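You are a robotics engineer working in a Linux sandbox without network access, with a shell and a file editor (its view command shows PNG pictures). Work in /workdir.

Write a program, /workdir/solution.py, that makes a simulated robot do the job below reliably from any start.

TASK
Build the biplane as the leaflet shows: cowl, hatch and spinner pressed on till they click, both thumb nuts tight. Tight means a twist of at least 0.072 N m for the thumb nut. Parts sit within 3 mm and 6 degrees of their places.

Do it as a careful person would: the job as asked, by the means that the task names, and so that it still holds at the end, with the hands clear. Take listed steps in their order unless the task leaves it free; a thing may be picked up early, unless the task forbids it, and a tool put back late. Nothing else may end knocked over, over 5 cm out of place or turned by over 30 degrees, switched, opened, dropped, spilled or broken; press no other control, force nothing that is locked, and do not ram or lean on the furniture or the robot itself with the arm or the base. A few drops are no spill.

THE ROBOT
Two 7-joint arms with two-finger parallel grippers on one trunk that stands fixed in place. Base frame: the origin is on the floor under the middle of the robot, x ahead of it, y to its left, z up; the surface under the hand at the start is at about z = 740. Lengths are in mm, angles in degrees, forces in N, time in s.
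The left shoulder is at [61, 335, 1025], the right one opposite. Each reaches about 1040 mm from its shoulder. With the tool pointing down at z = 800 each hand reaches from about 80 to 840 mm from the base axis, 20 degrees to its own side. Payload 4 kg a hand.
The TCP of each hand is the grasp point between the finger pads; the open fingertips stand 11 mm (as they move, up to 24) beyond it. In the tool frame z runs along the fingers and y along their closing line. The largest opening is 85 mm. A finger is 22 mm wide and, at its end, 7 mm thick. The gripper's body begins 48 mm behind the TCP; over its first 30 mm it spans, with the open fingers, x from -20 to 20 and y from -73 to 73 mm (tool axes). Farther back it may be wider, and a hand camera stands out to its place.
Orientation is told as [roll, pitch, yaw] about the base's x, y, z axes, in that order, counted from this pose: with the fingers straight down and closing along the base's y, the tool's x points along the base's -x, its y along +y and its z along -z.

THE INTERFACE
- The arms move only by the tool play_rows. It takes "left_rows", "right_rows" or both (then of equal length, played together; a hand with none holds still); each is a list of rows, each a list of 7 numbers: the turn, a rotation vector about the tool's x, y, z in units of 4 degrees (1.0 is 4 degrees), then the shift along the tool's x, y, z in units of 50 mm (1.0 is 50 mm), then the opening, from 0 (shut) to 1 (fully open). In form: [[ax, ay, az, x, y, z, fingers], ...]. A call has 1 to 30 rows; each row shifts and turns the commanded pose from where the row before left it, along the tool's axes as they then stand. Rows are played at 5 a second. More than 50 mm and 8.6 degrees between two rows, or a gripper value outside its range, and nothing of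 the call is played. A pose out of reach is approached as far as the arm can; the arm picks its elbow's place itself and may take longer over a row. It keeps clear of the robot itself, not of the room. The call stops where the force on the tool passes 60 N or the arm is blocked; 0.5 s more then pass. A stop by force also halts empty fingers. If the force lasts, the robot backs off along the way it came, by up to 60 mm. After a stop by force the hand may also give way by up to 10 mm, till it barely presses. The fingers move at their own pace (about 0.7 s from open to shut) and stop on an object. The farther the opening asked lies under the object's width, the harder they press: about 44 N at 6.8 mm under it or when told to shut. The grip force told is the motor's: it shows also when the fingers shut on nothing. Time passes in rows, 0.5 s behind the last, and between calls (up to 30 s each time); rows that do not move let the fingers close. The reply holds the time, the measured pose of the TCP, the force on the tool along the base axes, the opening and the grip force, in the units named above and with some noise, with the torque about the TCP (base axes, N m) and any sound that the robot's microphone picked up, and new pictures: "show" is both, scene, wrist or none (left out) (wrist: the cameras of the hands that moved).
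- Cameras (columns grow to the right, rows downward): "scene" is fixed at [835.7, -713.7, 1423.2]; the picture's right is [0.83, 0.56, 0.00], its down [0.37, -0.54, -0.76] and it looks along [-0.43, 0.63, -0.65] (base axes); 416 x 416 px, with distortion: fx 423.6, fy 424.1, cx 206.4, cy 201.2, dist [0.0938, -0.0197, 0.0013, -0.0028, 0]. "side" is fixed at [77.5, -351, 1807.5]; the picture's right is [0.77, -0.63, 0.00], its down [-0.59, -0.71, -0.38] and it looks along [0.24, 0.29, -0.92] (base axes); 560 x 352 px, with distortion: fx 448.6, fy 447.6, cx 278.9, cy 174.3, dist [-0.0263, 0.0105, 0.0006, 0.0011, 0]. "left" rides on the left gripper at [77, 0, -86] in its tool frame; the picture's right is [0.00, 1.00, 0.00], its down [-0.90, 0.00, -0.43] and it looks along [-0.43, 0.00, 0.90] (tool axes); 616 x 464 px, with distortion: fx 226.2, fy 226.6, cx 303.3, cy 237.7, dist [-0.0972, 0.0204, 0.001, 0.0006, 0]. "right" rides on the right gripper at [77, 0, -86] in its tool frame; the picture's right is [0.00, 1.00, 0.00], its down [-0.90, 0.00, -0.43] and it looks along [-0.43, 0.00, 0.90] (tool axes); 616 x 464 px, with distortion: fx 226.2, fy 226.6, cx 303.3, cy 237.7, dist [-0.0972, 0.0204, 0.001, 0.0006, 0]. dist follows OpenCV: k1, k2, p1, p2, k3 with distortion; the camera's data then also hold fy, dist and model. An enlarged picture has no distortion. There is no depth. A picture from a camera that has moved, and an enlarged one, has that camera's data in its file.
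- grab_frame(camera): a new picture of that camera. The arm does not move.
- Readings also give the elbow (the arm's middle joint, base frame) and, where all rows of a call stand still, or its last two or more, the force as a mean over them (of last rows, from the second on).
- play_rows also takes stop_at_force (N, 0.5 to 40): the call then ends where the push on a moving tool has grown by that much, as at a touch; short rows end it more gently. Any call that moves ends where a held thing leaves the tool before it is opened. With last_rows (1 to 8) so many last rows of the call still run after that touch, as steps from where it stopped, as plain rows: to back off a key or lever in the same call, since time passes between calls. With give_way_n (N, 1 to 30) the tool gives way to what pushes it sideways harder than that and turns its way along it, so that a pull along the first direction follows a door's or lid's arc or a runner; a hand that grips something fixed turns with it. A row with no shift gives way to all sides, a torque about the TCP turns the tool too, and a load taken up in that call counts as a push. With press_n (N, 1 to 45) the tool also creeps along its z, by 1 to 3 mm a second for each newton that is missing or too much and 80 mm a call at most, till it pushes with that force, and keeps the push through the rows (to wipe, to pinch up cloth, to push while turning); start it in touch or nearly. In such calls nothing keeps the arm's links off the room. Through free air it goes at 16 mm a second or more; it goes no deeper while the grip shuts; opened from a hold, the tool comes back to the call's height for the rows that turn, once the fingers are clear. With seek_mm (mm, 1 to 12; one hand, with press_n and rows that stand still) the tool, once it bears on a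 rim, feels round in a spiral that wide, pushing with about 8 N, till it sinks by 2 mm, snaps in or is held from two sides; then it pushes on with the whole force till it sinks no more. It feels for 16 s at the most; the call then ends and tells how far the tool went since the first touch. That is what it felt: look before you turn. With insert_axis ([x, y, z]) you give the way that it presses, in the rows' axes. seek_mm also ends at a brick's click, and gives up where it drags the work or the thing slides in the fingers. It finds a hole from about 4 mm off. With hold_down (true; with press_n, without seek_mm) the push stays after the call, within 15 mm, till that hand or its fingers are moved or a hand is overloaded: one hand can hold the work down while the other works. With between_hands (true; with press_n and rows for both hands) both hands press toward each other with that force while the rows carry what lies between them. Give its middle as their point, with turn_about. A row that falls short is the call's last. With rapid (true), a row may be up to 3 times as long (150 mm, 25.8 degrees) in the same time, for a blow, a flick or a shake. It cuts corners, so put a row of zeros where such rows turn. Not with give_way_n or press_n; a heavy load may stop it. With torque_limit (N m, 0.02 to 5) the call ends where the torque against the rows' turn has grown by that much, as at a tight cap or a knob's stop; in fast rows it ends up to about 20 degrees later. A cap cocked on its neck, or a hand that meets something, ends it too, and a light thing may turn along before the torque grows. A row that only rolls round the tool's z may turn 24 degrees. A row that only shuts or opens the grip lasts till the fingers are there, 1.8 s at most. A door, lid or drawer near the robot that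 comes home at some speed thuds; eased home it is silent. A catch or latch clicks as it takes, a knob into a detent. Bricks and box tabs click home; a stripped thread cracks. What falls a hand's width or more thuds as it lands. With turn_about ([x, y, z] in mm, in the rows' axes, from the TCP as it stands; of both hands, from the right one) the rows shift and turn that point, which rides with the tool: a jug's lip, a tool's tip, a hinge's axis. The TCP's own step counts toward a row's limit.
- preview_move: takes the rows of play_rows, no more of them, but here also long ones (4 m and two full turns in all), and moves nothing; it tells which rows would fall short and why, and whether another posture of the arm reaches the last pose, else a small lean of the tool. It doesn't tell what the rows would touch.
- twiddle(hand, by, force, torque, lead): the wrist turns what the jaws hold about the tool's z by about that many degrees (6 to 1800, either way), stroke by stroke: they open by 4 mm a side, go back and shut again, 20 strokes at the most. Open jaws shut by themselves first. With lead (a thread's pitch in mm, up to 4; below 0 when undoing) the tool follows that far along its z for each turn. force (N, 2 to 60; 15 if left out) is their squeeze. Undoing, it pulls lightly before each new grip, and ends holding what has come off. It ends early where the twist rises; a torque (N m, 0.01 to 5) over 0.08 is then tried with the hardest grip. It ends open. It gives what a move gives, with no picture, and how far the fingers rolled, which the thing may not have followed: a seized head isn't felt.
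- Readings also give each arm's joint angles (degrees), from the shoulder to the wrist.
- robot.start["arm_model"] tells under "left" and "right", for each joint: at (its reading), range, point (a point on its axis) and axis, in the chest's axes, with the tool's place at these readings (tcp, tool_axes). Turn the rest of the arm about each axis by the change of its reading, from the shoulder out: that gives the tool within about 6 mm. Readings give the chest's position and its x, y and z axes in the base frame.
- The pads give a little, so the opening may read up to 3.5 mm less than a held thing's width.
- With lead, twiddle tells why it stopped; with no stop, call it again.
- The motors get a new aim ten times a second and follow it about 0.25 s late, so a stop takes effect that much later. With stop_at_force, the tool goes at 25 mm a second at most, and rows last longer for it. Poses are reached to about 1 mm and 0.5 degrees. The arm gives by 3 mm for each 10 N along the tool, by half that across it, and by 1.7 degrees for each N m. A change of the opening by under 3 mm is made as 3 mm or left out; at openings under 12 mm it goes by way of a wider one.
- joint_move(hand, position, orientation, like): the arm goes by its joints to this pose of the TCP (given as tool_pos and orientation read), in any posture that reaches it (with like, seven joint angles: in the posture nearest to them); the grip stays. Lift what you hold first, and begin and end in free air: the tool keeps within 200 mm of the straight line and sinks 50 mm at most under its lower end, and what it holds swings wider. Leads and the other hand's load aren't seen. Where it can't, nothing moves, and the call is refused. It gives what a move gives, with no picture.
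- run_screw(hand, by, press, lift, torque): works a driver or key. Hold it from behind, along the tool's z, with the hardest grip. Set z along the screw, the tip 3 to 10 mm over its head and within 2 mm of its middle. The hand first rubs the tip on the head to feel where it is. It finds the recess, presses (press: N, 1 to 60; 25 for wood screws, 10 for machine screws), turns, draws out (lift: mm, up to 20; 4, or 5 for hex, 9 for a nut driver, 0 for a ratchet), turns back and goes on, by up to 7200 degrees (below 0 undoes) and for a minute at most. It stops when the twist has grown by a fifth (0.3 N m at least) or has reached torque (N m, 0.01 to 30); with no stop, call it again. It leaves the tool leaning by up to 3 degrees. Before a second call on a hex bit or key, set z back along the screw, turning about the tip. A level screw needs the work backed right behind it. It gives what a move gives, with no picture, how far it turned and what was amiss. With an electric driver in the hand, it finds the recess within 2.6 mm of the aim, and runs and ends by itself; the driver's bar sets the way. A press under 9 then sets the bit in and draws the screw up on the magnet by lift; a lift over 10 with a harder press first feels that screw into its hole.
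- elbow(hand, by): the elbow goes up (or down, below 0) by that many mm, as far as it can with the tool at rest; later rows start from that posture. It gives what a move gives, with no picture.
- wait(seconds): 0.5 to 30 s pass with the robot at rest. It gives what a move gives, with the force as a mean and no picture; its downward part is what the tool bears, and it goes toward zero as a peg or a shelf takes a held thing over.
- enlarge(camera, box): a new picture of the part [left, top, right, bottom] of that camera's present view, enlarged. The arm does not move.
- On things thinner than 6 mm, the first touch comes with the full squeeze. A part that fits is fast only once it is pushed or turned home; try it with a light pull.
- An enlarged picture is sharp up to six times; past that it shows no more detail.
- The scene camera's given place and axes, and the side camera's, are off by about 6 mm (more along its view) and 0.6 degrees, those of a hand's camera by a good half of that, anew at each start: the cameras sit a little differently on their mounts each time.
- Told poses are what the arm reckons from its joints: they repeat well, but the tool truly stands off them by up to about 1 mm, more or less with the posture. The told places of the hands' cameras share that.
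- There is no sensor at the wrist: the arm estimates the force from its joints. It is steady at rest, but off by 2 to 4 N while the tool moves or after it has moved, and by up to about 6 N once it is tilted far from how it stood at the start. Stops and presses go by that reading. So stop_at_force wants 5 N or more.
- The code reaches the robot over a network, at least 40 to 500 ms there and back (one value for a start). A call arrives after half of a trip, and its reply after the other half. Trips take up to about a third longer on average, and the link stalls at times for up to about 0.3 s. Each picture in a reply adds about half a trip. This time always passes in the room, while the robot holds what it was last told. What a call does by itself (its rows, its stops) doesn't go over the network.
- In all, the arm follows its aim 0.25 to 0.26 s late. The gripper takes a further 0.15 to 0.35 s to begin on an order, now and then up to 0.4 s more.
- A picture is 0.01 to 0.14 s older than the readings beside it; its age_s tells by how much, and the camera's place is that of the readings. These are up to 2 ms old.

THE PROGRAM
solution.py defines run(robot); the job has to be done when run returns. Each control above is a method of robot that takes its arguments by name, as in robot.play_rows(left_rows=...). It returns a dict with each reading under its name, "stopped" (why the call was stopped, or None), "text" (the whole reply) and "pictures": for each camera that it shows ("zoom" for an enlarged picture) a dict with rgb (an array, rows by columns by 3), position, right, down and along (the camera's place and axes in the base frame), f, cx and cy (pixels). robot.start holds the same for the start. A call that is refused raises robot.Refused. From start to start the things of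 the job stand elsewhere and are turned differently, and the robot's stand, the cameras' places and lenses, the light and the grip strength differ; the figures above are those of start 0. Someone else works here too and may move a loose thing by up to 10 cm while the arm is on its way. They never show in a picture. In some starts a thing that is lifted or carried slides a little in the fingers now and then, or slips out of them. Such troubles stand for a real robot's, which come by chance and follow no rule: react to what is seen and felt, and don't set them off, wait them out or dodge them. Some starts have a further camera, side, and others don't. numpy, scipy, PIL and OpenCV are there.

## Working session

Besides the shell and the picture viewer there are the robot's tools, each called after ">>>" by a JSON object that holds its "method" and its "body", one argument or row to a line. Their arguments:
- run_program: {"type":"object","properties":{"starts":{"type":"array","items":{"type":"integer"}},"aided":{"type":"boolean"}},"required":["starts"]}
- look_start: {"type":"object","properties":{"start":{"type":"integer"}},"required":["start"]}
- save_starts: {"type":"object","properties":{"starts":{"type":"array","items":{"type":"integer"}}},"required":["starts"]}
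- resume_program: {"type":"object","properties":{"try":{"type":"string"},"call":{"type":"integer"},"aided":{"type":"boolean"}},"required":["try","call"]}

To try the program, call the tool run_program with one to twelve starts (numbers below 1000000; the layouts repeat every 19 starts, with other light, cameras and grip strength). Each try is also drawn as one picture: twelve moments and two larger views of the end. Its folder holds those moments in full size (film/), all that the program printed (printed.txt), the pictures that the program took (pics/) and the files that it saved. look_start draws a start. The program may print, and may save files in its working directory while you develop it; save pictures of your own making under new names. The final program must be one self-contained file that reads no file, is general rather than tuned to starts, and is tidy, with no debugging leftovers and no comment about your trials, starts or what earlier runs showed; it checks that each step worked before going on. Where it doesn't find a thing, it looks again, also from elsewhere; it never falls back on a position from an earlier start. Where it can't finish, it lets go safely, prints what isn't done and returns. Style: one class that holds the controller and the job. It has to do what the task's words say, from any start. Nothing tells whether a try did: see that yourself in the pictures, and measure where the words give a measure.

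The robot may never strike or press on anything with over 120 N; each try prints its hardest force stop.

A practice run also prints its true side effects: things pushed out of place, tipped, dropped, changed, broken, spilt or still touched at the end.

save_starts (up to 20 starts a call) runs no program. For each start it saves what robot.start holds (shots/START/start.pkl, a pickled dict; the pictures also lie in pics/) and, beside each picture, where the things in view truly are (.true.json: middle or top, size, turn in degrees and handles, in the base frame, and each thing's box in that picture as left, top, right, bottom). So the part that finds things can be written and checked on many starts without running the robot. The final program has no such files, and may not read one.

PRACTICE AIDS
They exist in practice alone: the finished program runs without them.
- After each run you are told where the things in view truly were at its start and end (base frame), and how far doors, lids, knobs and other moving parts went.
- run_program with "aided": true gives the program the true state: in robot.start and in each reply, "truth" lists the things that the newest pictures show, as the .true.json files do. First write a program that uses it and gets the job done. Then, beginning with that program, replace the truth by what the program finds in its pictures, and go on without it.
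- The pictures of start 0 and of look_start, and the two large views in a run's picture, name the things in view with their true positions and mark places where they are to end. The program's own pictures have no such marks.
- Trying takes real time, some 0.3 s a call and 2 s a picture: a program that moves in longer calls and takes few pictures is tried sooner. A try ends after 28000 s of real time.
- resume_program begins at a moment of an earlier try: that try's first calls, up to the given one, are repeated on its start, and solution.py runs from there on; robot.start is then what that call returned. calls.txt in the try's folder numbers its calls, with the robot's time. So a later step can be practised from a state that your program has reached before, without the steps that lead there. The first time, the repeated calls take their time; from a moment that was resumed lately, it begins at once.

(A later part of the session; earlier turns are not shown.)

```bash
cd /workdir && cat src/e_handle.py
```

```text
    # ---------------------------------------------------------------------------- taking a part

    def corners(self, name, pose):
        return apply(pose, PARTS[name].shape.corners)

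    def room(self, name, tool, width, margin):
        """By how much the fingers can open round a part of this width; 0 if the hand does not fit."""
        things = self.scene(name) + [(GROUND, self.board)]

        def fits(opening):
            return clearance(apply(tool, hand_points(min(round(opening), FULL_OPENING))), things, 3) >= margin

        if not fits(width) or clearance(points_of(things), [(WRIST, tool)], 3) < margin:
            return 0
        return next((gap for gap in (16, 10, 6) if fits(width + gap)), 0)

    def plans(self, name, lying, seat=None, beside=None, spare=False):
        """The ways to take a part as it lies and to bring it to its seat, best first, one from each side.
        Either may be None: that end is then in the air, where there may be another hand's grip beside it."""
        part, grips = PARTS[name], [grip for grip in grips_of(name) if grip.spare or not spare]
        tools, costs = np.array([grip.tool for grip in grips]), np.array([grip.cost for grip in grips])
        facing = (part.holds[0].pose @ DOWN)[:3, 0]     # the side on which the hand's camera had best be
        if is_nut(name) and lying is not None:          # so that the other camera sees it between the fingers
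            facing = (0, HANDS[self.nearer_hands(lying[:3, 3])[0]], 0)
        options = []
        for pose, target in product(*([None] if each is None else [each @ turn for turn in part.alike]
                                      for each in (lying, seat))):
            cost = costs.copy()
            for end, most in ((pose, 62), (target, part.lean)):
                if end is not None:
                    lean = angle_between((end @ tools)[:, :3, 2], DOWNWARD)
                    cost += np.where(lean < most, 0.4 * lean, np.inf)
            if target is not None:
                cost += 10 * (1 - (target @ tools)[:, :3, 0] @ seat[:3, :3] @ facing)
            if beside is not None:
                cost += 0.5 * angle_between(tools[:, :3, 2], beside.tool[:3, 2])
            options += [(cost[i], grips[i], pose, target) for i in np.flatnonzero(cost < np.inf)]
        options.sort(key=lambda option: option[0])
        rooms, offered = {}, []

        def room(end, grip, margin):
            if end is None:
                return 16
            key = ((end @ grip.tool).round(1) + 0).tobytes(), margin
            if key not in rooms:
                rooms[key] = self.room(name, end @ grip.tool, grip.width, margin)
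            return rooms[key]

        for margin, seat_margin, least in ((2, 0.9, 10), (0.9, 0.9, 6), (0.9, -0.3, 6)):
            for _, grip, pose, target in options:
                turns = np.concatenate([(end @ grip.tool)[:3, :3] for end in (pose, target) if end is not None])
                if any(np.abs(turns - each).max() < 0.1 for each in offered):
                    continue
                gap = room(target, grip, seat_margin) and room(pose, grip, margin)
                if gap >= least and (beside is None or hands_apart(grip, beside)):
                    offered.append(turns)
                    yield Plan(grip, pose, target, gap)

    def behind(self, tool, width):
        """The nearest pose behind this one from which the hand can go straight up."""
        poses = [tool @ frame(z=-back) for back in (45, 75, 110)]
        points = hand_points(min(round(width) + 6, FULL_OPENING)) + (0, 0, 4)
        return next((pose for pose in poses if not hidden(apply(pose, points), (0, 0, 1e6), self.scene()).any()),
                    poses[0])

    def choose(self, name, plans, hands=None):
        """The first plan that an arm can follow, with that hand and its route; None if there is none.  Those
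        of a kind that has been tried twice are put back."""
        def kind(plan):
            lean = angle_between((plan.pose @ plan.grip.tool)[:3, 2], DOWNWARD)
            return round(awkwardness(name, plan.pose[2, :3]) / 30), round(lean / 15), plan.grip.width

        hands = hands or self.nearer_hands(self.poses[name][:3, 3], name)
        for hand in filter(self.wound_up, hands):
            self.park(hand)
        while batch := list(islice(plans, 8)):
            for hand, plan in product(hands, sorted(batch, key=lambda each: self.tried.count(kind(each)) // 2)):
                self.park(self.other(hand))
                grasp = plan.pose @ plan.grip.tool
                later = None if plan.target is None else self.deepest(name, plan.target @ plan.grip.tool)
                legs = self.route(hand, self.behind(grasp, plan.grip.width + plan.gap), [grasp], later)
                if legs:
                    self.tried.append(kind(plan))
                    return hand, plan, legs
        return None

    def approach(self, hand, plan, legs):
        self.opening[hand] = min(plan.grip.width + plan.gap, FULL_OPENING)
        legs = legs + [(plan.pose @ plan.grip.tool @ frame(z=-45), None)]
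        self.require(self.follow(hand, legs), "the arm did not get to the part")
        self.rest(hand)

    def close_on(self, hand, name, pose, grip):
        """Goes in from just behind a part and grips it."""
        grasp = pose @ grip.tool
        self.move(hand, grasp @ frame(z=-35))
        if not self.move(hand, grasp, 4, stop_at_force=8):
            for each in [each for each in self.poses if each not in self.mounted and PARTS[each].stand is None]:
                self.lose(each)
            raise RuntimeError(f"the fingers met something on their way to the {name}")
        self.set_fingers(hand, 0)
        self.require(max(1.5, grip.width - 4) < self.width(hand) < grip.width + min(4, 1 + grip.width / 8),
                     f"the fingers missed the {name}")
        x, _, z = (inv(self.tool(hand)) @ grasp)[:3, 3]
        self.held[hand] = Load(name, frame(x, 0, z) @ inv(grip.tool), self.width(hand))

    def grasp(self, hand, name, plan, legs):
        """Grips a part by a plan, after a last look at it from close by."""
        self.approach(hand, plan, legs)
        view, middle = self.look(hand, self.corners(name, plan.pose)), frame(*middle_at(name, plan.pose))
        fit = self.fit([view], name, plan.pose, (2.5, 2.5, 0.3, 0.2, 0.2, 3), middle)
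        if fit.score < 0.75:
            leaning = self.fit([view], name, plan.pose, (2.5, 2.5, 0.8, 4, 4, 4), middle)
            fit = leaning if leaning.score > fit.score + 0.12 else fit
        self.lose(name)
        out_of_sight = fit.doubt == np.inf
        self.require(fit.score >= GOOD_FIT or out_of_sight, f"the {name} is not where it was")
        self.close_on(hand, name, fit.pose, plan.grip)
        del self.lost[name]

    def way_out(self, hand):
        """The shift that takes a gripped part off its peg or seat, or from under what hangs over it."""
        name, held, width = self.held[hand]
        part, pose = PARTS[name], self.aim[hand] @ held
        places = [self.plane @ part.seat] + ([self.board @ part.stand] if part.way == AFT else [])
        if any(norm((pose - place)[:3, 3]) < part.depth + 3 for place in places):
            return self.way_in(name) * -max(18, part.depth + 4)
        points = np.r_[apply(pose, part.shape.points), apply(self.aim[hand], hand_points(round(width)))]
        others = points_of(self.scene())

        def covered(shift):
            return any(hidden(others, (0, 0, -1e6), [(part.shape, shifted(pose, shift + play))]).any()
                       for play in ring((0, 0, 0), 2, count=6))

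        def free(shift):
            return min(clearance(points + shift * (share, share, 1), self.scene(), 10) for share in (0.3, 0.6, 1))

        for distance in (15, 30, 45, 70) if covered(np.zeros(3)) else ():
            shifts = [shift for shift in ring((0, 0, 3), distance, count=12) if not covered(shift) and free(shift) > 0]
            if shifts:
                return max(shifts, key=free)
        return np.zeros(3)

    def pick(self, hand, name, plan, legs):
        self.grasp(hand, name, plan, legs)
        start, shift = self.aim[hand], self.way_out(hand)
        for goal in (raised(start, shift[2]), shifted(start, shift), raised(shifted(start, shift), 24)):
            if not np.allclose(goal, self.aim[hand]):
                self.move(hand, goal, 3.5)

    # ------------------------------------------------------------------ bettering how a part lies

    def finished_plane(self):
        """The (shape, pose) of the parts as they will sit on the plane."""
        return [(part.shape, self.plane @ part.seat) for part in PARTS.values()]

    def free_spots(self, hand):
        """Three places on the mat, handy for this hand, with much room round them now and later."""
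        things, home = self.scene() + self.finished_plane(), (430, HANDS[hand] * 150, self.board[2, 3])
        spots = [apply(self.board, (x, y, 0)) for x in range(-100, 161, 20) for y in range(-340, 341, 20)]
        spots.sort(key=lambda spot: 0.1 * norm(spot - home)
                   - clearance([spot + (0, 0, z) for z in (5, 30, 116)], things, 80))
        chosen = []
        for spot in spots:
            if len(chosen) < 3 and all(norm(spot - each) > 70 for each in chosen):
                chosen.append(spot)
        return chosen

    def resting_places(self, hand):
        """The poses in which a hand's load can be laid down, best first.  A wing goes back on its rests."""
        name, held, width = self.held[hand]
        part, places = PARTS[name], []
        if name.endswith(("wing", "tailplane")) and angle_between(inv(held)[2, :3], DOWNWARD) < 50:
            places.append((-1, self.board @ part.stand))
        for (rank, spot), (cost, pose) in product(enumerate(self.free_spots(hand)), ways_down(name, held, width)):
            places += [(cost + 8 * rank + abs(spin) / 30, frame(*spot, heading(self.aim[hand] @ DOWN) + spin) @ pose)
                       for spin in range(-150, 181, 30)]
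        for cost, place in sorted(places, key=lambda entry: entry[0]):
            tool, load = place @ inv(held), apply(place, part.shape.points)
            points = np.r_[load, apply(tool, hand_points(round(width) + 10))]
            if (self.room(name, tool, width, 0) and (cost < 0 or clearance(load, self.scene()) > 8)
                    and all(clearance(points + (0, 0, z), self.scene(), 6) > 5 for z in range(20, 140, 12))):
                yield place

    def lay_down(self, hand):
        """Lowers what the hand holds onto a free place, or else where it is, and lets go."""
        name, held, _ = self.held[hand]
        self.park(self.other(hand))
        blocked = []
        for place in islice(self.resting_places(hand), 120):
            goal, spot = place @ inv(held), middle_at(name, place)
            legs = all(norm(spot - each) > 50 for each in blocked) and self.route(hand, raised(goal, 15), [goal])
            if legs and self.follow(hand, legs[:-1]):
                if self.move(hand, raised(goal, 15), 5, stop_at_force=10):
                    break
                blocked.append(spot)
        else:
            goal = raised(self.aim[hand], self.board[2, 3] - self.aim[hand][2, 3])
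        self.rest(hand)
        self.push(hand, raised(goal, -4))
        self.release(hand)
        self.lose(name)
        self.withdraw(hand)

    def shift(self, name):
        """Lays a part down in a better posture or on a better place; False if no hand can get at it."""
        def cost(plan):
            down = min(cost for cost, _ in ways_down(name, inv(plan.grip.tool), plan.grip.width))
            lean = angle_between((plan.pose @ plan.grip.tool)[:3, 2], DOWNWARD)
            return down + plan.grip.cost / 2 + lean / 8 - plan.gap

        choice = self.choose(name, iter(sorted(self.plans(name, self.poses[name]), key=cost)))
        if choice:
            hand, plan, legs = choice
            self.pick(hand, name, plan, legs)
            self.lay_down(hand)
        return choice is not None

    def sweeps(self, name):
        """The ways to push a part into the open with the shut fingers, best first: the tool's pose behind
        it, and the push."""
        part = PARTS[name].shape, self.poses[name]
        points, middle = apply(part[1], part[0].points), middle_at(name, part[1])
        things, fingers = self.scene(name) + [(GROUND, self.board)], hand_points(0)
        level, top, touching, sweeps = self.ground(middle), points[:, 2].max(), clearance(points, things, 0), []

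        def merit(push):
            astray = max(beyond_mat(apply(inv(self.board), middle + push)), -30)
            return 2 * clearance(points + push, self.scene(name), 20) - astray - norm(push) / 10

        for yaw in range(0, 360, 18):
            way = frame(yaw=yaw)[:3, 0]
            free = list(takewhile(lambda step: clearance(points + step, things) > touching - 0.5 - norm(step) / 25,
                                  np.outer(range(9, 226, 9), way)))
            if len(free) < 5:
                continue
            push = max(free[4:], key=merit)
            for turn, lean in product(range(0, 360, 90), (0, 30, -30, 55)):
                tool = frame(yaw=yaw + turn, pitch=lean) @ DOWN
                cloud = apply(tool, fingers)
                tips = cloud[cloud[:, 2] < cloud[:, 2].min() + 3]
                for height in np.arange(level + 1, max(top - 2, level + 1.1), 4):
                    place = np.r_[middle[:2] - tips.mean(axis=0)[:2], height - tips[:, 2].min()]
                    low = (cloud + place)[cloud[:, 2] + place[2] < top + 2]
                    place -= way * ((low @ way).max() - (points @ way).min() + 3)
                    swept = np.concatenate([cloud + place + push * share for share in np.linspace(0, 1, 14)])
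                    if clearance(swept, things, 3) > 1.5 and clearance(swept, [part], 0) < -1.2:
                        sweeps.append((merit(push) - abs(lean) / 3 - (height - level), shifted(tool, place), push))
                        break
        return [sweep[1:] for sweep in sorted(sweeps, key=lambda sweep: -sweep[0])]

    def nudge(self, name):
        """Pushes a part that no grip fits round into the open; False if that cannot be done either."""
        def kind(push):
            return tuple(np.rint(push / norm(push)))

        sweeps = sorted(self.sweeps(name), key=lambda sweep: self.tried.count(kind(sweep[1])))
        for hand, (start, push) in product(self.nearer_hands(self.poses[name][:3, 3]), sweeps[:40]):
            self.park(self.other(hand))
            self.opening[hand] = 0.0
            if self.travel(hand, start @ frame(z=-35), [start, shifted(start, push)]):
                self.tried.append(kind(push))
                self.poses[name] = shifted(self.poses[name], push)
                self.lose(name)
                if self.move(hand, start, 4, stop_at_force=8):
                    self.move(hand, shifted(start, push), 3, stop_at_force=8)
< truncated lines 269-383 >
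            slide = self.board[:3, 0] * (along - np.clip(along, -1.5, 1.5))
            self.board = shifted(self.board, slide)
            for name in set(self.poses) - set(self.mounted):
                self.poses[name] = shifted(self.poses[name], slide)
        for name in self.mounted:
            self.poses[name] = pose @ inv(self.plane) @ self.poses[name]
        self.plane = pose

    def in_chocks(self, pose):
        _, across, height, roll, _, yaw = to_step(inv(self.board) @ pose)
        return abs(across) < 6 and height < 2 and abs(roll) < 1.5 and abs(yaw) < 2

    def watch(self, hand, name, pose, seat=None):
        """Brings this free hand's camera to where it sees a part from the side, clear of the other hand,
        which may be about to take it from this pose to a seat; False if it cannot."""
        other = self.other(hand)
        body = hand_shape(round(self.width(other)), None)
        busy = [(body, self.tool(other)), (PARTS[name].shape, pose)]
        if seat is not None:
            busy.append((body, seat @ inv(pose) @ self.tool(other)))
        options = []
        for swing, tilt in product((0, 25, -25), (22, 8)):
            yaw = heading(self.plane) + HANDS[hand] * (swing - 90)
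            tool = self.viewpoint(hand, middle_at(name, pose), 310, yaw, tilt, 38)
            view = self.planned_view(hand, tool)
            seen, _ = self.edge_points(view, PARTS[name].shape, pose, self.in_the_way(view, name), 1)
            if clearance(apply(tool, hand_points(FULL_OPENING)), busy + self.scene()) >= 20:
                options.append((len(seen) * (1 - abs(swing) / 200) * (1 + tilt / 60), tool))
        self.opening[hand] = FULL_OPENING
        options.sort(key=lambda option: -option[0])
        return any(self.travel(hand, tool) for _, tool in options)

    def look_at_seat(self, hand, name, pose):
        """A picture of a part and of the edges that lie nearest to its seat, both lengthwise and across."""
        onto, (stood, offset) = PARTS[name].onto, self.carrier(name)
        view = self.planned_view(hand, self.tool(hand))
        points, directions = self.edge_points(view, shape_of(onto), stood, self.in_the_way(view, onto), 1)
        order = np.argsort(norm(points - middle_at(name, offset), axis=1))
        marks = [points[order[np.abs(directions[order, axis]) > 0.8][:80]] for axis in (0, 1)]
        return self.look(hand, np.r_[self.corners(name, pose), apply(stood, np.concatenate(marks))], 6)

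    def sight(self, hand, name, pose, watched):
        """Pictures of a part at or near its seat, the more telling one first, and that seat, all as this hand's
        arm reckons places."""
        onto, (stood, offset) = PARTS[name].onto, self.carrier(name)
        views = [self.look_at_seat(each, name, pose) for each in (hand, self.other(hand))[:1 + watched]]

        def fit(view, guess, play):
            spread = play, play, 0.4 if view.hand == hand else 0.8, 0.3, 0.3, play / 3
            return self.fit([view], onto, guess, spread, guess @ offset)

        for play in (1.5, 6):
            fits = [fit(view, stood, play) for view in views]
            seen = [each for each in fits if each.score >= GOOD_FIT + 0.05 and each.doubt < 1]
            if seen:
                break
        self.require(seen, f"the {onto} is not to be seen in its place")
        best = min(seen, key=lambda each: max(each.doubt, 0.6))
        fits = [each if each is best else fit(view, best.pose, 1.2) for view, each in zip(views, fits)]
        poses = [each.pose if each.score >= GOOD_FIT else best.pose for each in fits]
        stood = poses[0]
        views = [view._replace(camera=stood @ inv(each) @ view.camera) for view, each in zip(views, poses)]
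        if onto in PARTS:
            self.move_plane(shifted(self.plane, ((stood - self.poses[onto]) @ offset)[:3, 3] * (1, 1, 0)))
            self.poses[onto] = stood
        else:
            self.move_plane(stood)
        seat = levelled(stood @ offset) if is_nut(name) else stood @ offset
        return views if best is fits[0] else views[::-1], seat

    def measure_load(self, hand, views, unsure=False):
        """Finds how the part really lies in the fingers, where it may have slid or turned."""
        load, tool = self.held[hand], next(view.tool for view in views if view.hand == hand)
        pads = tool @ frame(z=fingertip(load.width) - 6)
        swivel = 0.05 if is_nut(load.name) else 1      # a nut's lean is not to be seen in the dark
        rocking = 5 if unsure or load.width > 40 or load.name == "motor" else 0.6      # thin edges, or a round body
        skew = 4 if unsure else 0.8

        def fit(guess, spread):
            return self.fit(views, load.name, guess, np.repeat((1, swivel), 3) * spread, pads)

        best = first = fit(tool @ load.pose, (2, 0.4, 2, 0.4, 3, 0.4))
        for turn in (0, -14, 14, -30, 30) if first.score < 0.78 else ():
            rough = fit(pads @ frame(pitch=turn * swivel) @ inv(pads) @ tool @ load.pose, (5, 0.5, 5, rocking, 7, skew))
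            fine = fit(rough.pose, (1, 0.3, 1, rocking / 4, 1.5, skew / 3))
            if fine.score > first.score + 0.05 and fine.support > best.support:
                best = fine
        if views[0].hand != hand:       # its place is then wanted as the other camera has it
            other = self.fit(views[:1], load.name, best.pose, (1, 1, 1, 0.05, 0.05, 0.05), pads)
            best = best._replace(pose=other.pose) if other.score >= GOOD_FIT + 0.05 else best
        change = to_step(inv(pads) @ best.pose @ inv(tool @ load.pose) @ pads)
        slid = norm(change[:3]) > 3 or norm(change[3:]) > 4
        self.held[hand] = load._replace(pose=inv(tool) @ best.pose)
        self.require(best.score >= GOOD_FIT + (0.12 if slid else -0.05), f"the {load.name} is unclear in the fingers")

    def carrier_gave_way(self, hand, name):
        """Whether a part has tipped the plane instead of going into its slot."""
        onto, (stood, offset) = PARTS[name].onto, self.carrier(name)
        views = [self.look_at_seat(hand, name, stood @ offset)]
        fit = self.fit(views, onto, stood, (0.6, 1.5, 0.5, 2.5, 0.3, 0.5), self.plane)
        return fit.score < GOOD_FIT or ((stood - fit.pose) @ offset)[2, 3] > 2.5

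    def drive_home(self, hand, goal):
        """Pushes the part in, feeling its way where it sticks, and gives how far it stays short of goal."""
        name = self.held[hand].name
        part, way, left = PARTS[name], self.way_in(name), np.inf
        self.rest(hand)
        self.clicked = False
        for _ in range(6):
            self.push(hand, self.deepest(name, goal))
            before, left = left, (goal - self.tool(hand))[:3, 3] @ way
            if left < part.short or left > before - 1 or part.way[1] and not has_entered(name, left):
                break
            self.wiggle(hand, way, 1.6 if left > part.depth - 3 else 1.3 if part.click else 0.6)
        if part.click and (left < part.short or self.clicked):
            self.press(hand, goal, way, part.click)
            left = min(left, (goal - self.tool(hand))[:3, 3] @ way)
        self.move(hand, shifted(goal, -way * left), 5)
        return left

    def lower_upper_wing(self, hand, goal):
        """Like drive_home.  As the lower wings droop, the struts lean outward; so once on its studs the wing
        goes down at one end after the other, each time drawn to that side."""
        left = self.drive_home(hand, raised(goal, 11)) + 11
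        if has_entered("upper wing", left):
            seat = goal @ self.held[hand].pose
            for y, z, roll in ((2, 7, 0), (2, 4.3, -1.4), (-2, 4.3, -1.4), (-2, 1.5, 0), (0, 1, 0)):
                self.move(hand, seat @ frame(0, y, z, roll=roll) @ inv(seat) @ goal, 0.6)
        return left

    def feed(self, hand, goal):
        """Puts the part in from just before its seat; False if it did not enter.  What has entered is not
        pulled out again, as the plane might come along."""
        name = self.held[hand].name
        part = PARTS[name]
        for distance in (5, 2):
            self.rest(hand)
            self.move(hand, shifted(goal, -self.way_in(name) * (part.depth + distance)), 2)
        left = (self.lower_upper_wing if name == "upper wing" else self.drive_home)(hand, goal)
        entered = left < part.short or has_entered(name, left)
        return self.fast or entered and not (part.beyond < 0 and self.carrier_gave_way(hand, name))

    def insert(self, hand, plan):
        """Lines the part up by both cameras and puts it in; if it does not go, anew and a little aside."""
        name = self.held[hand].name
        part, way = PARTS[name], self.way_in(name)
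        turn, goal = inv(self.plane @ part.seat) @ plan.target, plan.target @ inv(self.held[hand].pose)
        for unwind, forth in product((False, True), (1, -1, 0)):
            aside = self.plane[:3, :3] @ np.multiply(part.aside, (forth, 1, 1))
            lookout = shifted(goal, aside - way * (part.depth + 12))
            if unwind and forth == 1:
                self.park(hand, True)
            if self.travel(hand, lookout, [self.deepest(name, goal)]):
                break
        else:
            raise RuntimeError("the arm did not get to the plane")
        watched = self.watch(self.other(hand), name, lookout @ self.held[hand].pose, plan.target)
        across = self.plane[:3, [axis for axis in (2, 0, 1) if not part.way[axis]]]
        for size, aside in product((1.1, 2.2), ((0, 0), (1, 0), (-1, 0), (0, 1), (0, -1))):
            self.rest(hand)
            views, seat = self.sight(hand, name, self.tool(hand) @ self.held[hand].pose, watched)
            self.measure_load(hand, views)
            goal = shifted(seat @ turn @ inv(self.held[hand].pose), across @ aside * size)
            self.require(self.room(name, goal, self.held[hand].width, -1 - size * any(aside)),
                         f"the {name} lies askew in the fingers")
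            hover = shifted(goal, -way * (part.depth + 8))
            above = raised(hover, max(0, lookout[2, 3] - hover[2, 3]))
            self.require(self.follow(hand, [(above, None), (hover, None)]), "the arm did not get to the seat")
            if self.feed(hand, goal):
                return watched
            self.move(hand, hover, 3)
            self.follow(hand, [(above, None), (lookout, None)])
        raise RuntimeError(f"the {name} does not go home")

    def release(self, hand):
        load = self.held.pop(hand)
        self.poses[load.name] = self.tool(hand) @ load.pose
        self.set_fingers(hand, load.width + np.clip(self.room(load.name, self.tool(hand), load.width, 0.5), 6, 10))

    def withdraw(self, hand):
        self.move(hand, self.behind(self.aim[hand], self.width(hand)), 8)

    def hold_plane(self, hand):
        """Grips the upper wing across its chord, near its tip, with the hand leaning away from the plane.  The
        grip also sets the wing square on its studs."""
        side, chord, wing = HANDS[hand], PARTS["upper wing"].holds[0].width, self.poses["upper wing"]
        tip, skew = frame(5, side * 136, 2), np.clip(heading(wing) - heading(self.plane), -1, 1)
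        self.opening[hand] = chord + 18
        for lean in (45, 52, 38):
            grip = tip @ frame(yaw=-90 * side, pitch=-lean) @ DOWN @ frame(z=9 - fingertip(chord))
            tool = wing @ grip
            if self.room("upper wing", tool, chord, 2) and self.travel(hand, tool @ frame(z=-45), [tool]):
                break
        else:
            raise RuntimeError(f"the {hand} hand cannot get at the upper wing")
        self.rest(hand)
        view = self.look(hand, apply(wing @ tip, box(-30, 30, -50, 30, 0, 6)))
        fit = self.fit([view], "upper wing", wing, (2, 1, 0.7, 0.1, 0.1, 0.2), wing @ tip)
        tool = (fit.pose if fit.score >= GOOD_FIT else wing) @ frame(yaw=-skew) @ grip
        self.move(hand, tool @ frame(z=-30))
        self.rest(hand)
        self.require(self.move(hand, tool, 4, stop_at_force=8), "the fingers met the upper wing")
        self.set_fingers(hand, 0)
        self.require(abs(self.width(hand) - chord) < 4, "the fingers missed the upper wing")

    def straighten(self, hand):
        """Takes the strut on this side by its edges, pushes the lower wing home with it and leans it inward, so
        that its tab passes under its slot in the upper wing."""
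        name = hand + " strut"
        plans = (plan for plan in self.plans(name, self.plane @ PARTS[name].seat) if plan.grip.width > 10)
        choice = self.choose(name, plans, [hand])
        self.require(choice, f"no hand can get at the {name}")
        _, plan, legs = choice
        self.approach(hand, plan, legs)
        self.close_on(hand, name, plan.pose, plan.grip)
        inward = self.way_in(hand + " wing")
        self.push(hand, shifted(self.aim[hand], inward * 7))
        foot = frame(*(self.tool(hand) @ self.held[hand].pose)[:3, 3] - inward, heading(self.plane))
        start = shifted(self.tool(hand), -inward)
        for lean in (0, 3.8, 1.5):
            self.move(hand, foot @ frame(roll=HANDS[hand] * lean) @ inv(foot) @ start, 0.3)
        self.release(hand)
        self.withdraw(hand)

    def turn_nut(self, hand, way=1):
        """Runs a nut down its stud, till the wrist has felt the full twist twice in a row; with a way of -1 it
        is slackened instead.  The other hand keeps the plane from turning along."""
        helper, load = self.other(hand), self.held[hand]
        self.hold_plane(helper)
        del self.held[hand]
        self.poses[load.name] = first = self.aim[hand] @ load.pose
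        start = self.aim[hand] @ frame(load.pose[0, 3])     # the tool on the nut's axis
        stood, offset = self.carrier(load.name)
        thread = np.clip((first - stood @ offset)[2, 3] + 0.5, 0, THREAD)
        goes, force, torque = (14, 15, TIGHT) if way > 0 else (2, 40, 2 * TIGHT)
        turned, stops = 0.0, 0
        for _ in range(goes):
            self.note(self.robot.twiddle(hand=hand, by=way * (90 if stops else 450), force=force, torque=torque,
                                         lead=way * PITCH))
            self.aim[hand], self.opening[hand] = self.tool(hand), load.width + 9
            turned += way * abs(float(self.reading.get("fingers rolled") or 0))
            sunk = min(turned / 360 * PITCH, thread)
            self.poses[load.name] = raised(first, -sunk)
            stopped = self.reading["stopped"] or ""
            stops = stops + 1 if "torque" in stopped else 0
            if stops == 2 or "nothing" in stopped:
                break
            spin = heading(self.tool(hand) @ DOWN) - heading(start @ DOWN)
            self.move(hand, start @ frame(z=sunk, yaw=-spin), 2)
        self.fast = stops == 2
        self.set_fingers(helper, self.width(helper) + 18)
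        self.withdraw(helper)
        self.require(self.fast or way < 0, f"the {load.name} does not get tight")
```

```bash
cd /workdir && cat src/f_job.py
```

```text
    # ------------------------------------------------------------------------------------ the job

    def find_plane(self):
        """Looks where the plane stands after a mishap: in its chocks, or else about where it was."""
        views = list(islice(self.look_round(apply(self.plane, (50, 0, 70)), 240), 2))
        guesses = [(self.board, (3, 3, 0.4, 0.3, 0.3, 1))]
        guesses += [(self.plane @ frame(yaw=yaw), (6, 6, 2, 3, 1, 4)) for yaw in (0, -10, 10, -20, 20)]
        best = Fit(self.plane)
        for guess, spread in guesses if views else ():
            self.move_plane(guess)
            fit = self.fit(views, "fuselage", guess, spread)
            fit = self.fit(views, "fuselage", fit.pose, np.divide(spread, 2))
            if fit.score > max(GOOD_FIT, best.score + 0.03):
                best = fit
            if best.score > 0.9:
                break
        self.move_plane(best.pose)

    def put_plane_back(self):
        """Lifts the plane by its fuselage and stands it in its chocks again."""
        for hand, yaw in product(self.nearer_hands(self.plane[:3, 3]), (180, 0)):
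            grip = frame(64, 0, 44, yaw) @ DOWN @ frame(z=-fingertip(38))
            self.park(self.other(hand))
            self.opening[hand] = 60
            if self.travel(hand, self.plane @ grip @ frame(z=-45), [self.plane @ grip, self.board @ grip]):
                self.require(self.move(hand, self.plane @ grip, 4, stop_at_force=8), "the fingers met the plane")
                self.set_fingers(hand, 0)
                for goal in (raised(self.aim[hand], 16), raised(self.board @ grip, 14), self.board @ grip):
                    self.move(hand, goal, 1.5)
                self.move_plane(self.board)
                self.set_fingers(hand, 60)
                self.withdraw(hand)
                return

    def recover(self):
        self.clear_hands()
        self.find_plane()
        for _ in range(2):
            if not self.in_chocks(self.plane):
                self.put_plane_back()
                self.find_plane()

    def seen_at_seat(self, hand, name, watched):
        """Looks for a part that has been let go at its seat or on the way in, and takes note of its pose there."""
        self.rest(hand)
        short = self.misplacement(name, self.poses[name])[0]
        views, seat = self.sight(hand, name, self.poses[name], watched)
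        guesses = [seat] + [shifted(seat, -self.way_in(name) * short)] * int(short > 3)
        for spread in ((1.5, 1.5, 1.5, 2, 2, 2), (4, 4, 4, 6, 6, 6)):
            fit = max((self.fit(views, name, guess, spread, frame(*middle_at(name, guess))) for guess in guesses),
                      key=lambda each: each.score)
            if fit.score >= GOOD_FIT:
                self.poses[name] = fit.pose
                return True
        return False

    def seen_from_side(self, name, hands=HANDS):
        for hand in hands:
            self.park(self.other(hand))
            if self.watch(hand, name, self.poses[name]) and self.seen_at_seat(hand, name, False):
                return True
        return False

    def misplacement(self, name, pose):
        """How far a part with this pose lies short of its seat, how far off it otherwise, and how much turned."""
        stood, offset = self.carrier(name)
        shift = middle_at(name, inv(stood @ offset) @ pose) - middle_of(name)
        short = max(0, -shift @ PARTS[name].way)
        return short, norm(shift + np.multiply(PARTS[name].way, short)), turn_between(name, stood @ offset, pose)

    def is_on(self, name, pose):
        short, off, turn = self.misplacement(name, pose)
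        return np.hypot(short, off) < 3 and turn < 5

    def is_caught(self, name, pose):
        """Whether a part has entered its seat, but has yet to be pushed, clicked or screwed home."""
        part, (short, off, turn) = PARTS[name], self.misplacement(name, pose)
        loose = not self.fast and (part.click or is_nut(name) or short > part.short)
        return loose and (short < part.short + 1 or has_entered(name, short)) and off < 3 and turn < 9

    def spread_of_wings(self, hand):
        """How much farther apart than in the leaflet the two wings are at the strut on this side."""
        names, side = (hand + " wing", "upper wing"), HANDS[hand]
        self.park(self.other(hand))
        self.require(self.watch(hand, names[0], self.poses[names[0]]), f"the {hand} strut is out of sight")
        self.rest(hand)
        view, heights = self.look(hand, apply(self.plane, box(-24, 34, 0, 165 * side, 25, 120))), []
        for name in names:
            seat = self.plane @ PARTS[name].seat
            fit = self.fit([view], name, self.poses[name], (1.5, 1.5, 0.7, 2, 0.5, 0.7))
            self.require(fit.score >= GOOD_FIT, f"the {name} is not to be made out")
            self.poses[name] = fit.pose
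            heights.append(((fit.pose @ inv(seat) - np.eye(4)) @ self.plane @ (0, 108 * side, 70, 1))[2])
        return heights[1] - heights[0]

    def settle_struts(self):
        """Makes sure that both struts' tabs are in the upper wing's slots; tight nuts are slackened for that."""
        for hand in HANDS:
            for goes_left in (3, 2, 1, 0):
                if self.spread_of_wings(hand) < 4.2:
                    break
                self.require(goes_left, f"the {hand} strut is not in its slot in the upper wing")
                for nut in list(filter(is_nut, self.mounted)):
                    turner = self.grip_at_seat(nut)
                    self.mounted.remove(nut)
                    self.turn_nut(turner, -1)
                    self.withdraw(turner)
                self.straighten(hand)

    def check_seat(self, name, hand=None, watched=False):
        """Finds how a part sits on the plane.  What has clicked or got tight is there, even unseen."""
        if not (hand and self.seen_at_seat(hand, name, watched) or self.seen_from_side(name) or self.fast):
            self.lose(name)
            raise RuntimeError(f"the {name} is not to be seen on the plane")
        if name == "upper wing":
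            self.settle_struts()

    def let_go(self, hand, watched=False):
        """Leaves a part on the plane, a nut once it is tight, and looks how it sits."""
        name = self.held[hand].name
        (self.turn_nut if is_nut(name) else self.release)(hand)
        self.withdraw(hand)
        self.check_seat(name, hand, watched and not is_nut(name))

    def take_up(self, name):
        """Gets a part into a hand so that it can be mounted, and gives that hand and its plan.  If it lies
        badly for that, it may only be laid better; then there are none."""
        lying = self.poses[name]
        choice = self.choose(name, self.plans(name, lying, self.plane @ PARTS[name].seat))
        if choice:
            self.pick(choice[0], name, *choice[1:])
            return choice[:2]
        stubborn = is_flat(name) or len(self.tried) > 4
        taken = self.turn_over(name) if stubborn and awkwardness(name, lying[2, :3]) > 45 else None
        if not (taken or self.shift(name) or self.nudge(name)):
            self.lose(name)
            raise RuntimeError(f"no hand can get at the {name}")
        return taken

    def clear_nuts(self):
        """Takes a nut from where the wings would cover it; False if there is none to take."""
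        return any(self.shift(nut) for nut in list(filter(is_nut, self.poses))
                   if clearance([self.poses[nut][:3, 3] + (0, 0, 116)], self.finished_plane(), 65) < 65)

    def grip_at_seat(self, name):
        """Grips a part that is on the plane, and gives the hand that has it."""
        choice = self.choose(name, self.plans(name, self.poses[name], self.plane @ PARTS[name].seat))
        self.require(choice, f"no hand can get at the {name}")
        self.grasp(choice[0], name, *choice[1:])
        return choice[0]

    def push_home(self, name):
        """Pushes or screws a part that is caught in its seat the rest of the way."""
        short = self.misplacement(name, self.poses[name])[0]
        hand = self.grip_at_seat(name)
        if not is_nut(name):
            self.drive_home(hand, shifted(self.aim[hand], self.way_in(name) * short))
        self.let_go(hand)

    def attempt(self, name):
        """One go at a part, from wherever an earlier one has left it."""
        if "wing" in name and self.clear_nuts():
            return
        if not self.is_caught(name, self.poses[name]):
            if self.fast or self.is_on(name, self.poses[name]):
                self.check_seat(name)
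            elif taken := self.take_up(name):
                self.let_go(taken[0], self.insert(*taken))
            else:
                return
        if self.is_caught(name, self.poses[name]):
            self.push_home(name)
        short = self.misplacement(name, self.poses[name])[0]
        self.require(self.fast or self.is_on(name, self.poses[name]), f"the {name} does not sit in its place")
        self.require(self.fast or not PARTS[name].click or short < 1, f"the {name} has not clicked on")
        if name == "propeller":     # the spinner will push it the rest of the way
            self.poses[name] = shifted(self.poses[name], self.way_in(name) * short)
        self.mounted.append(name)

    def clear_hands(self):
        """Lets go of what a hand still holds, and takes both hands away from the work."""
        for hand in sorted(HANDS, key=lambda each: each in self.held):
            load = self.held.get(hand)
            if load and any(test(load.name, self.tool(hand) @ load.pose) for test in (self.is_on, self.is_caught)):
                self.release(hand)
                self.withdraw(hand)
            elif load:
                self.lay_down(hand)
            elif self.tool(hand)[2, 3] < self.passing_height(hand, self.tool(hand)):
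                self.set_fingers(hand, max(self.opening[hand], self.width(hand) + 6))
                self.withdraw(hand)
            self.park(hand)

    def mount(self, name):
        self.clicked = self.fast = troubled = False
        self.tried = []
        for _ in range(20):
            try:
                if troubled:
                    self.recover()
                troubled = False
                if not (self.search(name) or self.search(name)):
                    print(f"The {name} is not to be found.")
                    return False
                self.attempt(name)
            except (RuntimeError, self.robot.Refused) as trouble:
                print(f"{name}: {trouble}")
                troubled = True
            if name in self.mounted:
                return True
        return False

    def prepare(self):
        """Finds the board and how the cameras sit on the hands."""
        self.require(self.find_board(), "the board is not to be found")
        self.require(all(self.calibrate(hand) for hand in HANDS), "the fuselage is not to be made out")

    def persist(self, step):
        """Tries a step up to three times; False if it never worked."""
        for _ in range(3):
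            try:
                step()
                return True
            except (RuntimeError, self.robot.Refused) as trouble:
                print(f"{step.__name__}: {trouble}")
        return False

    def inspect(self):
        """Looks whether the struts have stayed in while the nuts were turned."""
        self.clear_hands()
        self.settle_struts()

    def build(self):
        sound = False
        if self.persist(self.prepare):
            for _ in range(3):
                if not all(name in self.mounted or self.mount(name) for name in PARTS):
                    break
                sound = self.persist(self.inspect)
                if len(self.mounted) == len(PARTS):
                    break
            self.persist(self.clear_hands)
        left = [name for name in PARTS if name not in self.mounted] or ([] if sound else ["the struts' check"])
        print("Not done: " + ", ".join(left) if left else "The biplane is built.")


def run(robot):
    BiplaneBuilder(robot).build()
```

```bash
cd /workdir && sed -n 267,386p src/e_handle.py; grep -n "def ways_down" -A48 src/a_geom.py; grep -n "def awkwardness" -A14 src/a_geom.py
```

```text
                    self.move(hand, shifted(start, push), 3, stop_at_force=8)
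                self.withdraw(hand)
                return True
        return False

    def meetings(self, giver, plan):
        """The poses in the air in which a hand can hold out its load for the other to take it by a plan."""
        name, held, _ = self.held[giver]
        first, last = inv(held), plan.grip.tool
        turn = np.eye(4)
        turn[:3, :3] = Rotation.align_vectors([(0, -HANDS[giver], 0), DOWNWARD], [
            (first - last)[:3, 2], (first + last)[:3, 2] - first[:3, 0] / 20], [100, 1])[0].as_matrix()
        for pitch, y in product((0, 40, -40, 90, -90), (-170, 170, 0)):
            place = frame(440, self.board[1, 3] + y, self.board[2, 3] + max(225, 120 + size_of(name) / 2), pitch=pitch)
            pose = place @ turn @ frame(*-middle_of(name))
            points = [apply(pose @ tool, hand_points(FULL_OPENING)) for tool in (first, last)]
            if clearance(np.concatenate([*points, apply(pose, PARTS[name].shape.points)]), self.scene()) > 20:
                yield pose

    def takings(self, taker, name, beside):
        """The plans by which a hand can take a part over from the grip beside, and bring it to its seat."""
        plans = islice(self.plans(name, None, self.plane @ PARTS[name].seat, beside), 6)
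        return (plan for plan in plans if self.route(taker, self.deepest(name, plan.target @ plan.grip.tool)))

    def hand_over(self, giver):
        """Passes a part to the other hand, and gives that hand's plan."""
        taker, (name, held, width) = self.other(giver), self.held[giver]
        aside = self.aim[giver].copy()      # out of the other arm's way, while its reach is tried
        aside[:2, 3] = apply(self.board, (30, HANDS[giver] * 280, 0))[:2]
        aside[2, 3] = self.passing_height(giver, aside, LOW)
        self.travel(giver, aside)
        plans = self.takings(taker, name, Grip(inv(held), width))
        for plan, pose in ((plan, pose) for plan in plans for pose in self.meetings(giver, plan)):
            grasp = pose @ plan.grip.tool
            legs = self.route(taker, grasp @ frame(z=-130), [grasp], plan.target @ plan.grip.tool)
            if legs and self.travel(giver, pose @ inv(held), [pose @ inv(held) @ frame(z=-130)]):
                break
        else:
            raise RuntimeError(f"the hands cannot meet to turn the {name} over")
        self.opening[taker] = plan.grip.width + 16
        self.require(self.follow(taker, legs + [(grasp @ frame(z=-55), None)]), "the hands did not meet")
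        self.rest(taker)
        pose = self.tool(giver) @ held
        self.measure_load(giver, [self.look(hand, self.corners(name, pose)) for hand in (taker, giver)], True)
        held = self.held[giver].pose
        self.require(hands_apart(plan.grip, Grip(inv(held), width), 0), f"the {name} lies askew in the fingers")
        self.close_on(taker, name, self.tool(giver) @ held, plan.grip)
        del self.held[giver]
        self.set_fingers(giver, width + 12)
        self.withdraw(giver)
        self.move(giver, self.aim[giver] @ frame(z=-85))
        self.park(giver)
        return plan

    def turn_over(self, name):
        """Takes up a part that lies the wrong way up with one hand, and takes it over with the other.
        Gives that hand and its plan; None if it cannot be done."""
        for taker in self.nearer_hands(self.poses[name][:3, 3], name):
            giver = self.other(taker)
            self.park(giver)
            plans = islice(self.plans(name, self.poses[name], spare=True), 12)
            choice = self.choose(name, (plan for plan in plans if any(self.takings(taker, name, plan.grip))), [giver])
            if choice:
                self.pick(giver, name, *choice[1:])
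                return taker, self.hand_over(giver)
        return None

    # --------------------------------------------------------------------------- putting a part on

    def way_in(self, name):
        return self.plane[:3, :3] @ PARTS[name].way

    def deepest(self, name, goal):
        """Where the push that brings a part to goal aims."""
        return shifted(goal, self.way_in(name) * PARTS[name].beyond)

    def push(self, hand, goal):
        """Creeps to goal; False if it touched something on the way."""
        distance = norm(goal[:3, 3] - self.aim[hand][:3, 3])
        return self.move(hand, goal, max(1.0, distance / 29), stop_at_force=TOUCH)

    def wiggle(self, hand, way, radius):
        """Feels for the way in: with a light push, it circles and turns to and fro."""
        start, across = self.aim[hand], null_space([way])
        depth = 2.5 if way[2] < -0.5 else 1.0      # sideways the arm is stiffer, and the plane less firm
        legs = []
        for step in range(1, 25):
            angle, size = step * np.pi / 4, max(np.sin(step * np.pi / 24), 0) ** 0.7
            shift = way * min(step, depth) + across @ (np.cos(angle), np.sin(angle)) * radius * size
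            rocking = from_step(np.r_[0, 0, 0, way @ start[:3, :3] * np.sin(angle * 2 / 3) * size * 1.5])
            legs.append((shifted(start, shift) @ rocking, None))
        self.follow(hand, legs)

    def press(self, hand, goal, way, limit):
        """Presses on step by step until a click is heard; gives up at the limit, in N, or past the goal."""
        idle, step = self.force(hand), 2.0 if way[2] < -0.5 else 0.7
        for _ in range(30):
            if self.clicked or (idle - self.force(hand)) @ way > limit or (self.tool(hand) - goal)[:3, 3] @ way > 5:
                break
            self.move(hand, shifted(self.aim[hand], way * step))
        self.fast = self.clicked

    def carrier(self, name):
        """The pose of the thing that takes a part, and the part's seat in that thing's frame."""
        part = PARTS[name]
        if part.onto in PARTS:
            return self.poses[part.onto], inv(PARTS[part.onto].seat) @ part.seat
        return self.plane, part.seat

    def move_plane(self, pose):
        """Takes note of where the fuselage was seen.  In its chocks it stands level, unless a wheel has ridden
        up; and if it has gone lengthwise by more than its play, the board has slid with it."""
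        if self.in_chocks(pose):
            along, _, _, roll, _, _ = to_step(inv(self.board) @ pose)
            if abs(roll) < 0.6:
                pose = frame(*pose[:2, 3], self.board[2, 3], heading(pose))
            slide = self.board[:3, 0] * (along - np.clip(along, -1.5, 1.5))
            self.board = shifted(self.board, slide)
            for name in set(self.poses) - set(self.mounted):
                self.poses[name] = shifted(self.poses[name], slide)
600:def ways_down(name, held, width):
601-    """The leans of the hand at which it can let go of a part on the plane z = 0, over the origin.  Each
602-    is told as a cost, which counts how the part falls and how it comes to lie, and the part's pose."""
603-    ways = []
604-    for lean in (0, 15, -15, 30, -30, 45):
605-        tool = frame(pitch=lean) @ DOWN
606-        pose = tool @ held
607-        bottom = apply(pose, PARTS[name].shape.corners)[:, 2].min()
608-        lowest = min(bottom, apply(tool, hand_shape(round(width), None).corners)[:, 2].min())
609-        ups = toppled(name, ring((0, 0, 0.99), 0.13, count=6) @ pose[:3, :3])
610-        fall = angle_between(ups, pose[2, :3]).mean()
611-        cost = np.mean([awkwardness(name, up) for up in ups]) + fall / 2 + max(0, fall - 30)
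612-        ways.append((cost + 3 * (bottom - lowest) + abs(lean) / 10,
613-                     shifted(pose, (*-middle_at(name, pose)[:2], -lowest))))
614-    return ways
615-
616-
617-def settled(name, pose):
618-    """The pose of a part at rest with the small lean taken out that only the fit has given it, and for
619-    a round one with its hold level."""
620-    if len(PARTS[name].alike) > 2:
621-        spins = (from_step(to_step(PARTS[name].alike[1]) * share) for share in np.linspace(-0.5, 0.5, 31))
622-        pose = min((pose @ spin for spin in spins), key=lambda each: awkwardness(name, each[2, :3]))
623-    for posture, turn in product(postures(name), PARTS[name].alike):
624-        up = pose[:3, :3] @ (posture @ turn)[2, :3]
625-        if angle_between(up, (0, 0, 1)) < 4:
626-            change, middle = np.eye(4), frame(*middle_at(name, pose))
627-            change[:3, :3] = Rotation.align_vectors([(0, 0, 1)], [up])[0].as_matrix()
628-            return middle @ change @ inv(middle) @ pose
629-    return pose
630-
631-
632-# rgb: the picture; camera: its told pose; lens: fx, fy, cx, cy and distortion; tool, width: its hand
633-# then; hands: the (shape, pose) of both hands and what they held.
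634-View = namedtuple("View", "hand rgb camera lens tool width hands")
635-# score: the share of the model's edge points that the pictures show; support: how many more they show
636-# than not; doubt: how far off it may be sideways.
637-Fit = namedtuple("Fit", "pose score support doubt", defaults=(0.0, -np.inf, np.inf))
638-# pose, target: the part's pose before and after; gap: how much wider than it the fingers come down.
639-Plan = namedtuple("Plan", "grip pose target gap")
640-# pose: the part's pose in the tool's frame; width: the opening at which the fingers stopped on it.
641-Load = namedtuple("Load", "name pose width")
642-
643-HANDS = {"left": 1, "right": -1}
644-FULL_OPENING = 85.0
645-HIGH, LOW = 150, 40     # over the board: above everything, and above what lies loose
646-GOOD_FIT = 0.58
647-TOUCH = 6           # N
648-TIGHT = 0.14        # N m: twice what is asked, as the wrist feels it only roughly
556:def awkwardness(name, up):
557-    """How far a part with this vertical in its frame lies from the right way up, in degrees; more if it lies
558-    on a face of its best hold."""
559-    ups = np.array([up @ turn[:3, :3] for turn in PARTS[name].alike])
560-    return np.min(angle_between(ups, (0, 0, 1)) + 60 * np.abs(ups @ PARTS[name].holds[0].pose[:3, 1]))
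561-
562-
563-@lru_cache
564-def centre_of_mass(name):
565-    cells = np.concatenate([cloud[Delaunay(cloud).simplices] for cloud in PARTS[name].shape.bodies])
566-    volumes = np.abs(np.linalg.det(cells[:, 1:] - cells[:, :1]))
567-    hollow = name in ("hatch", "cowl")
568-    return np.average(cells.mean(axis=1), axis=0, weights=volumes) + (0, 0, 2.5 * hollow)
569-
570-
```

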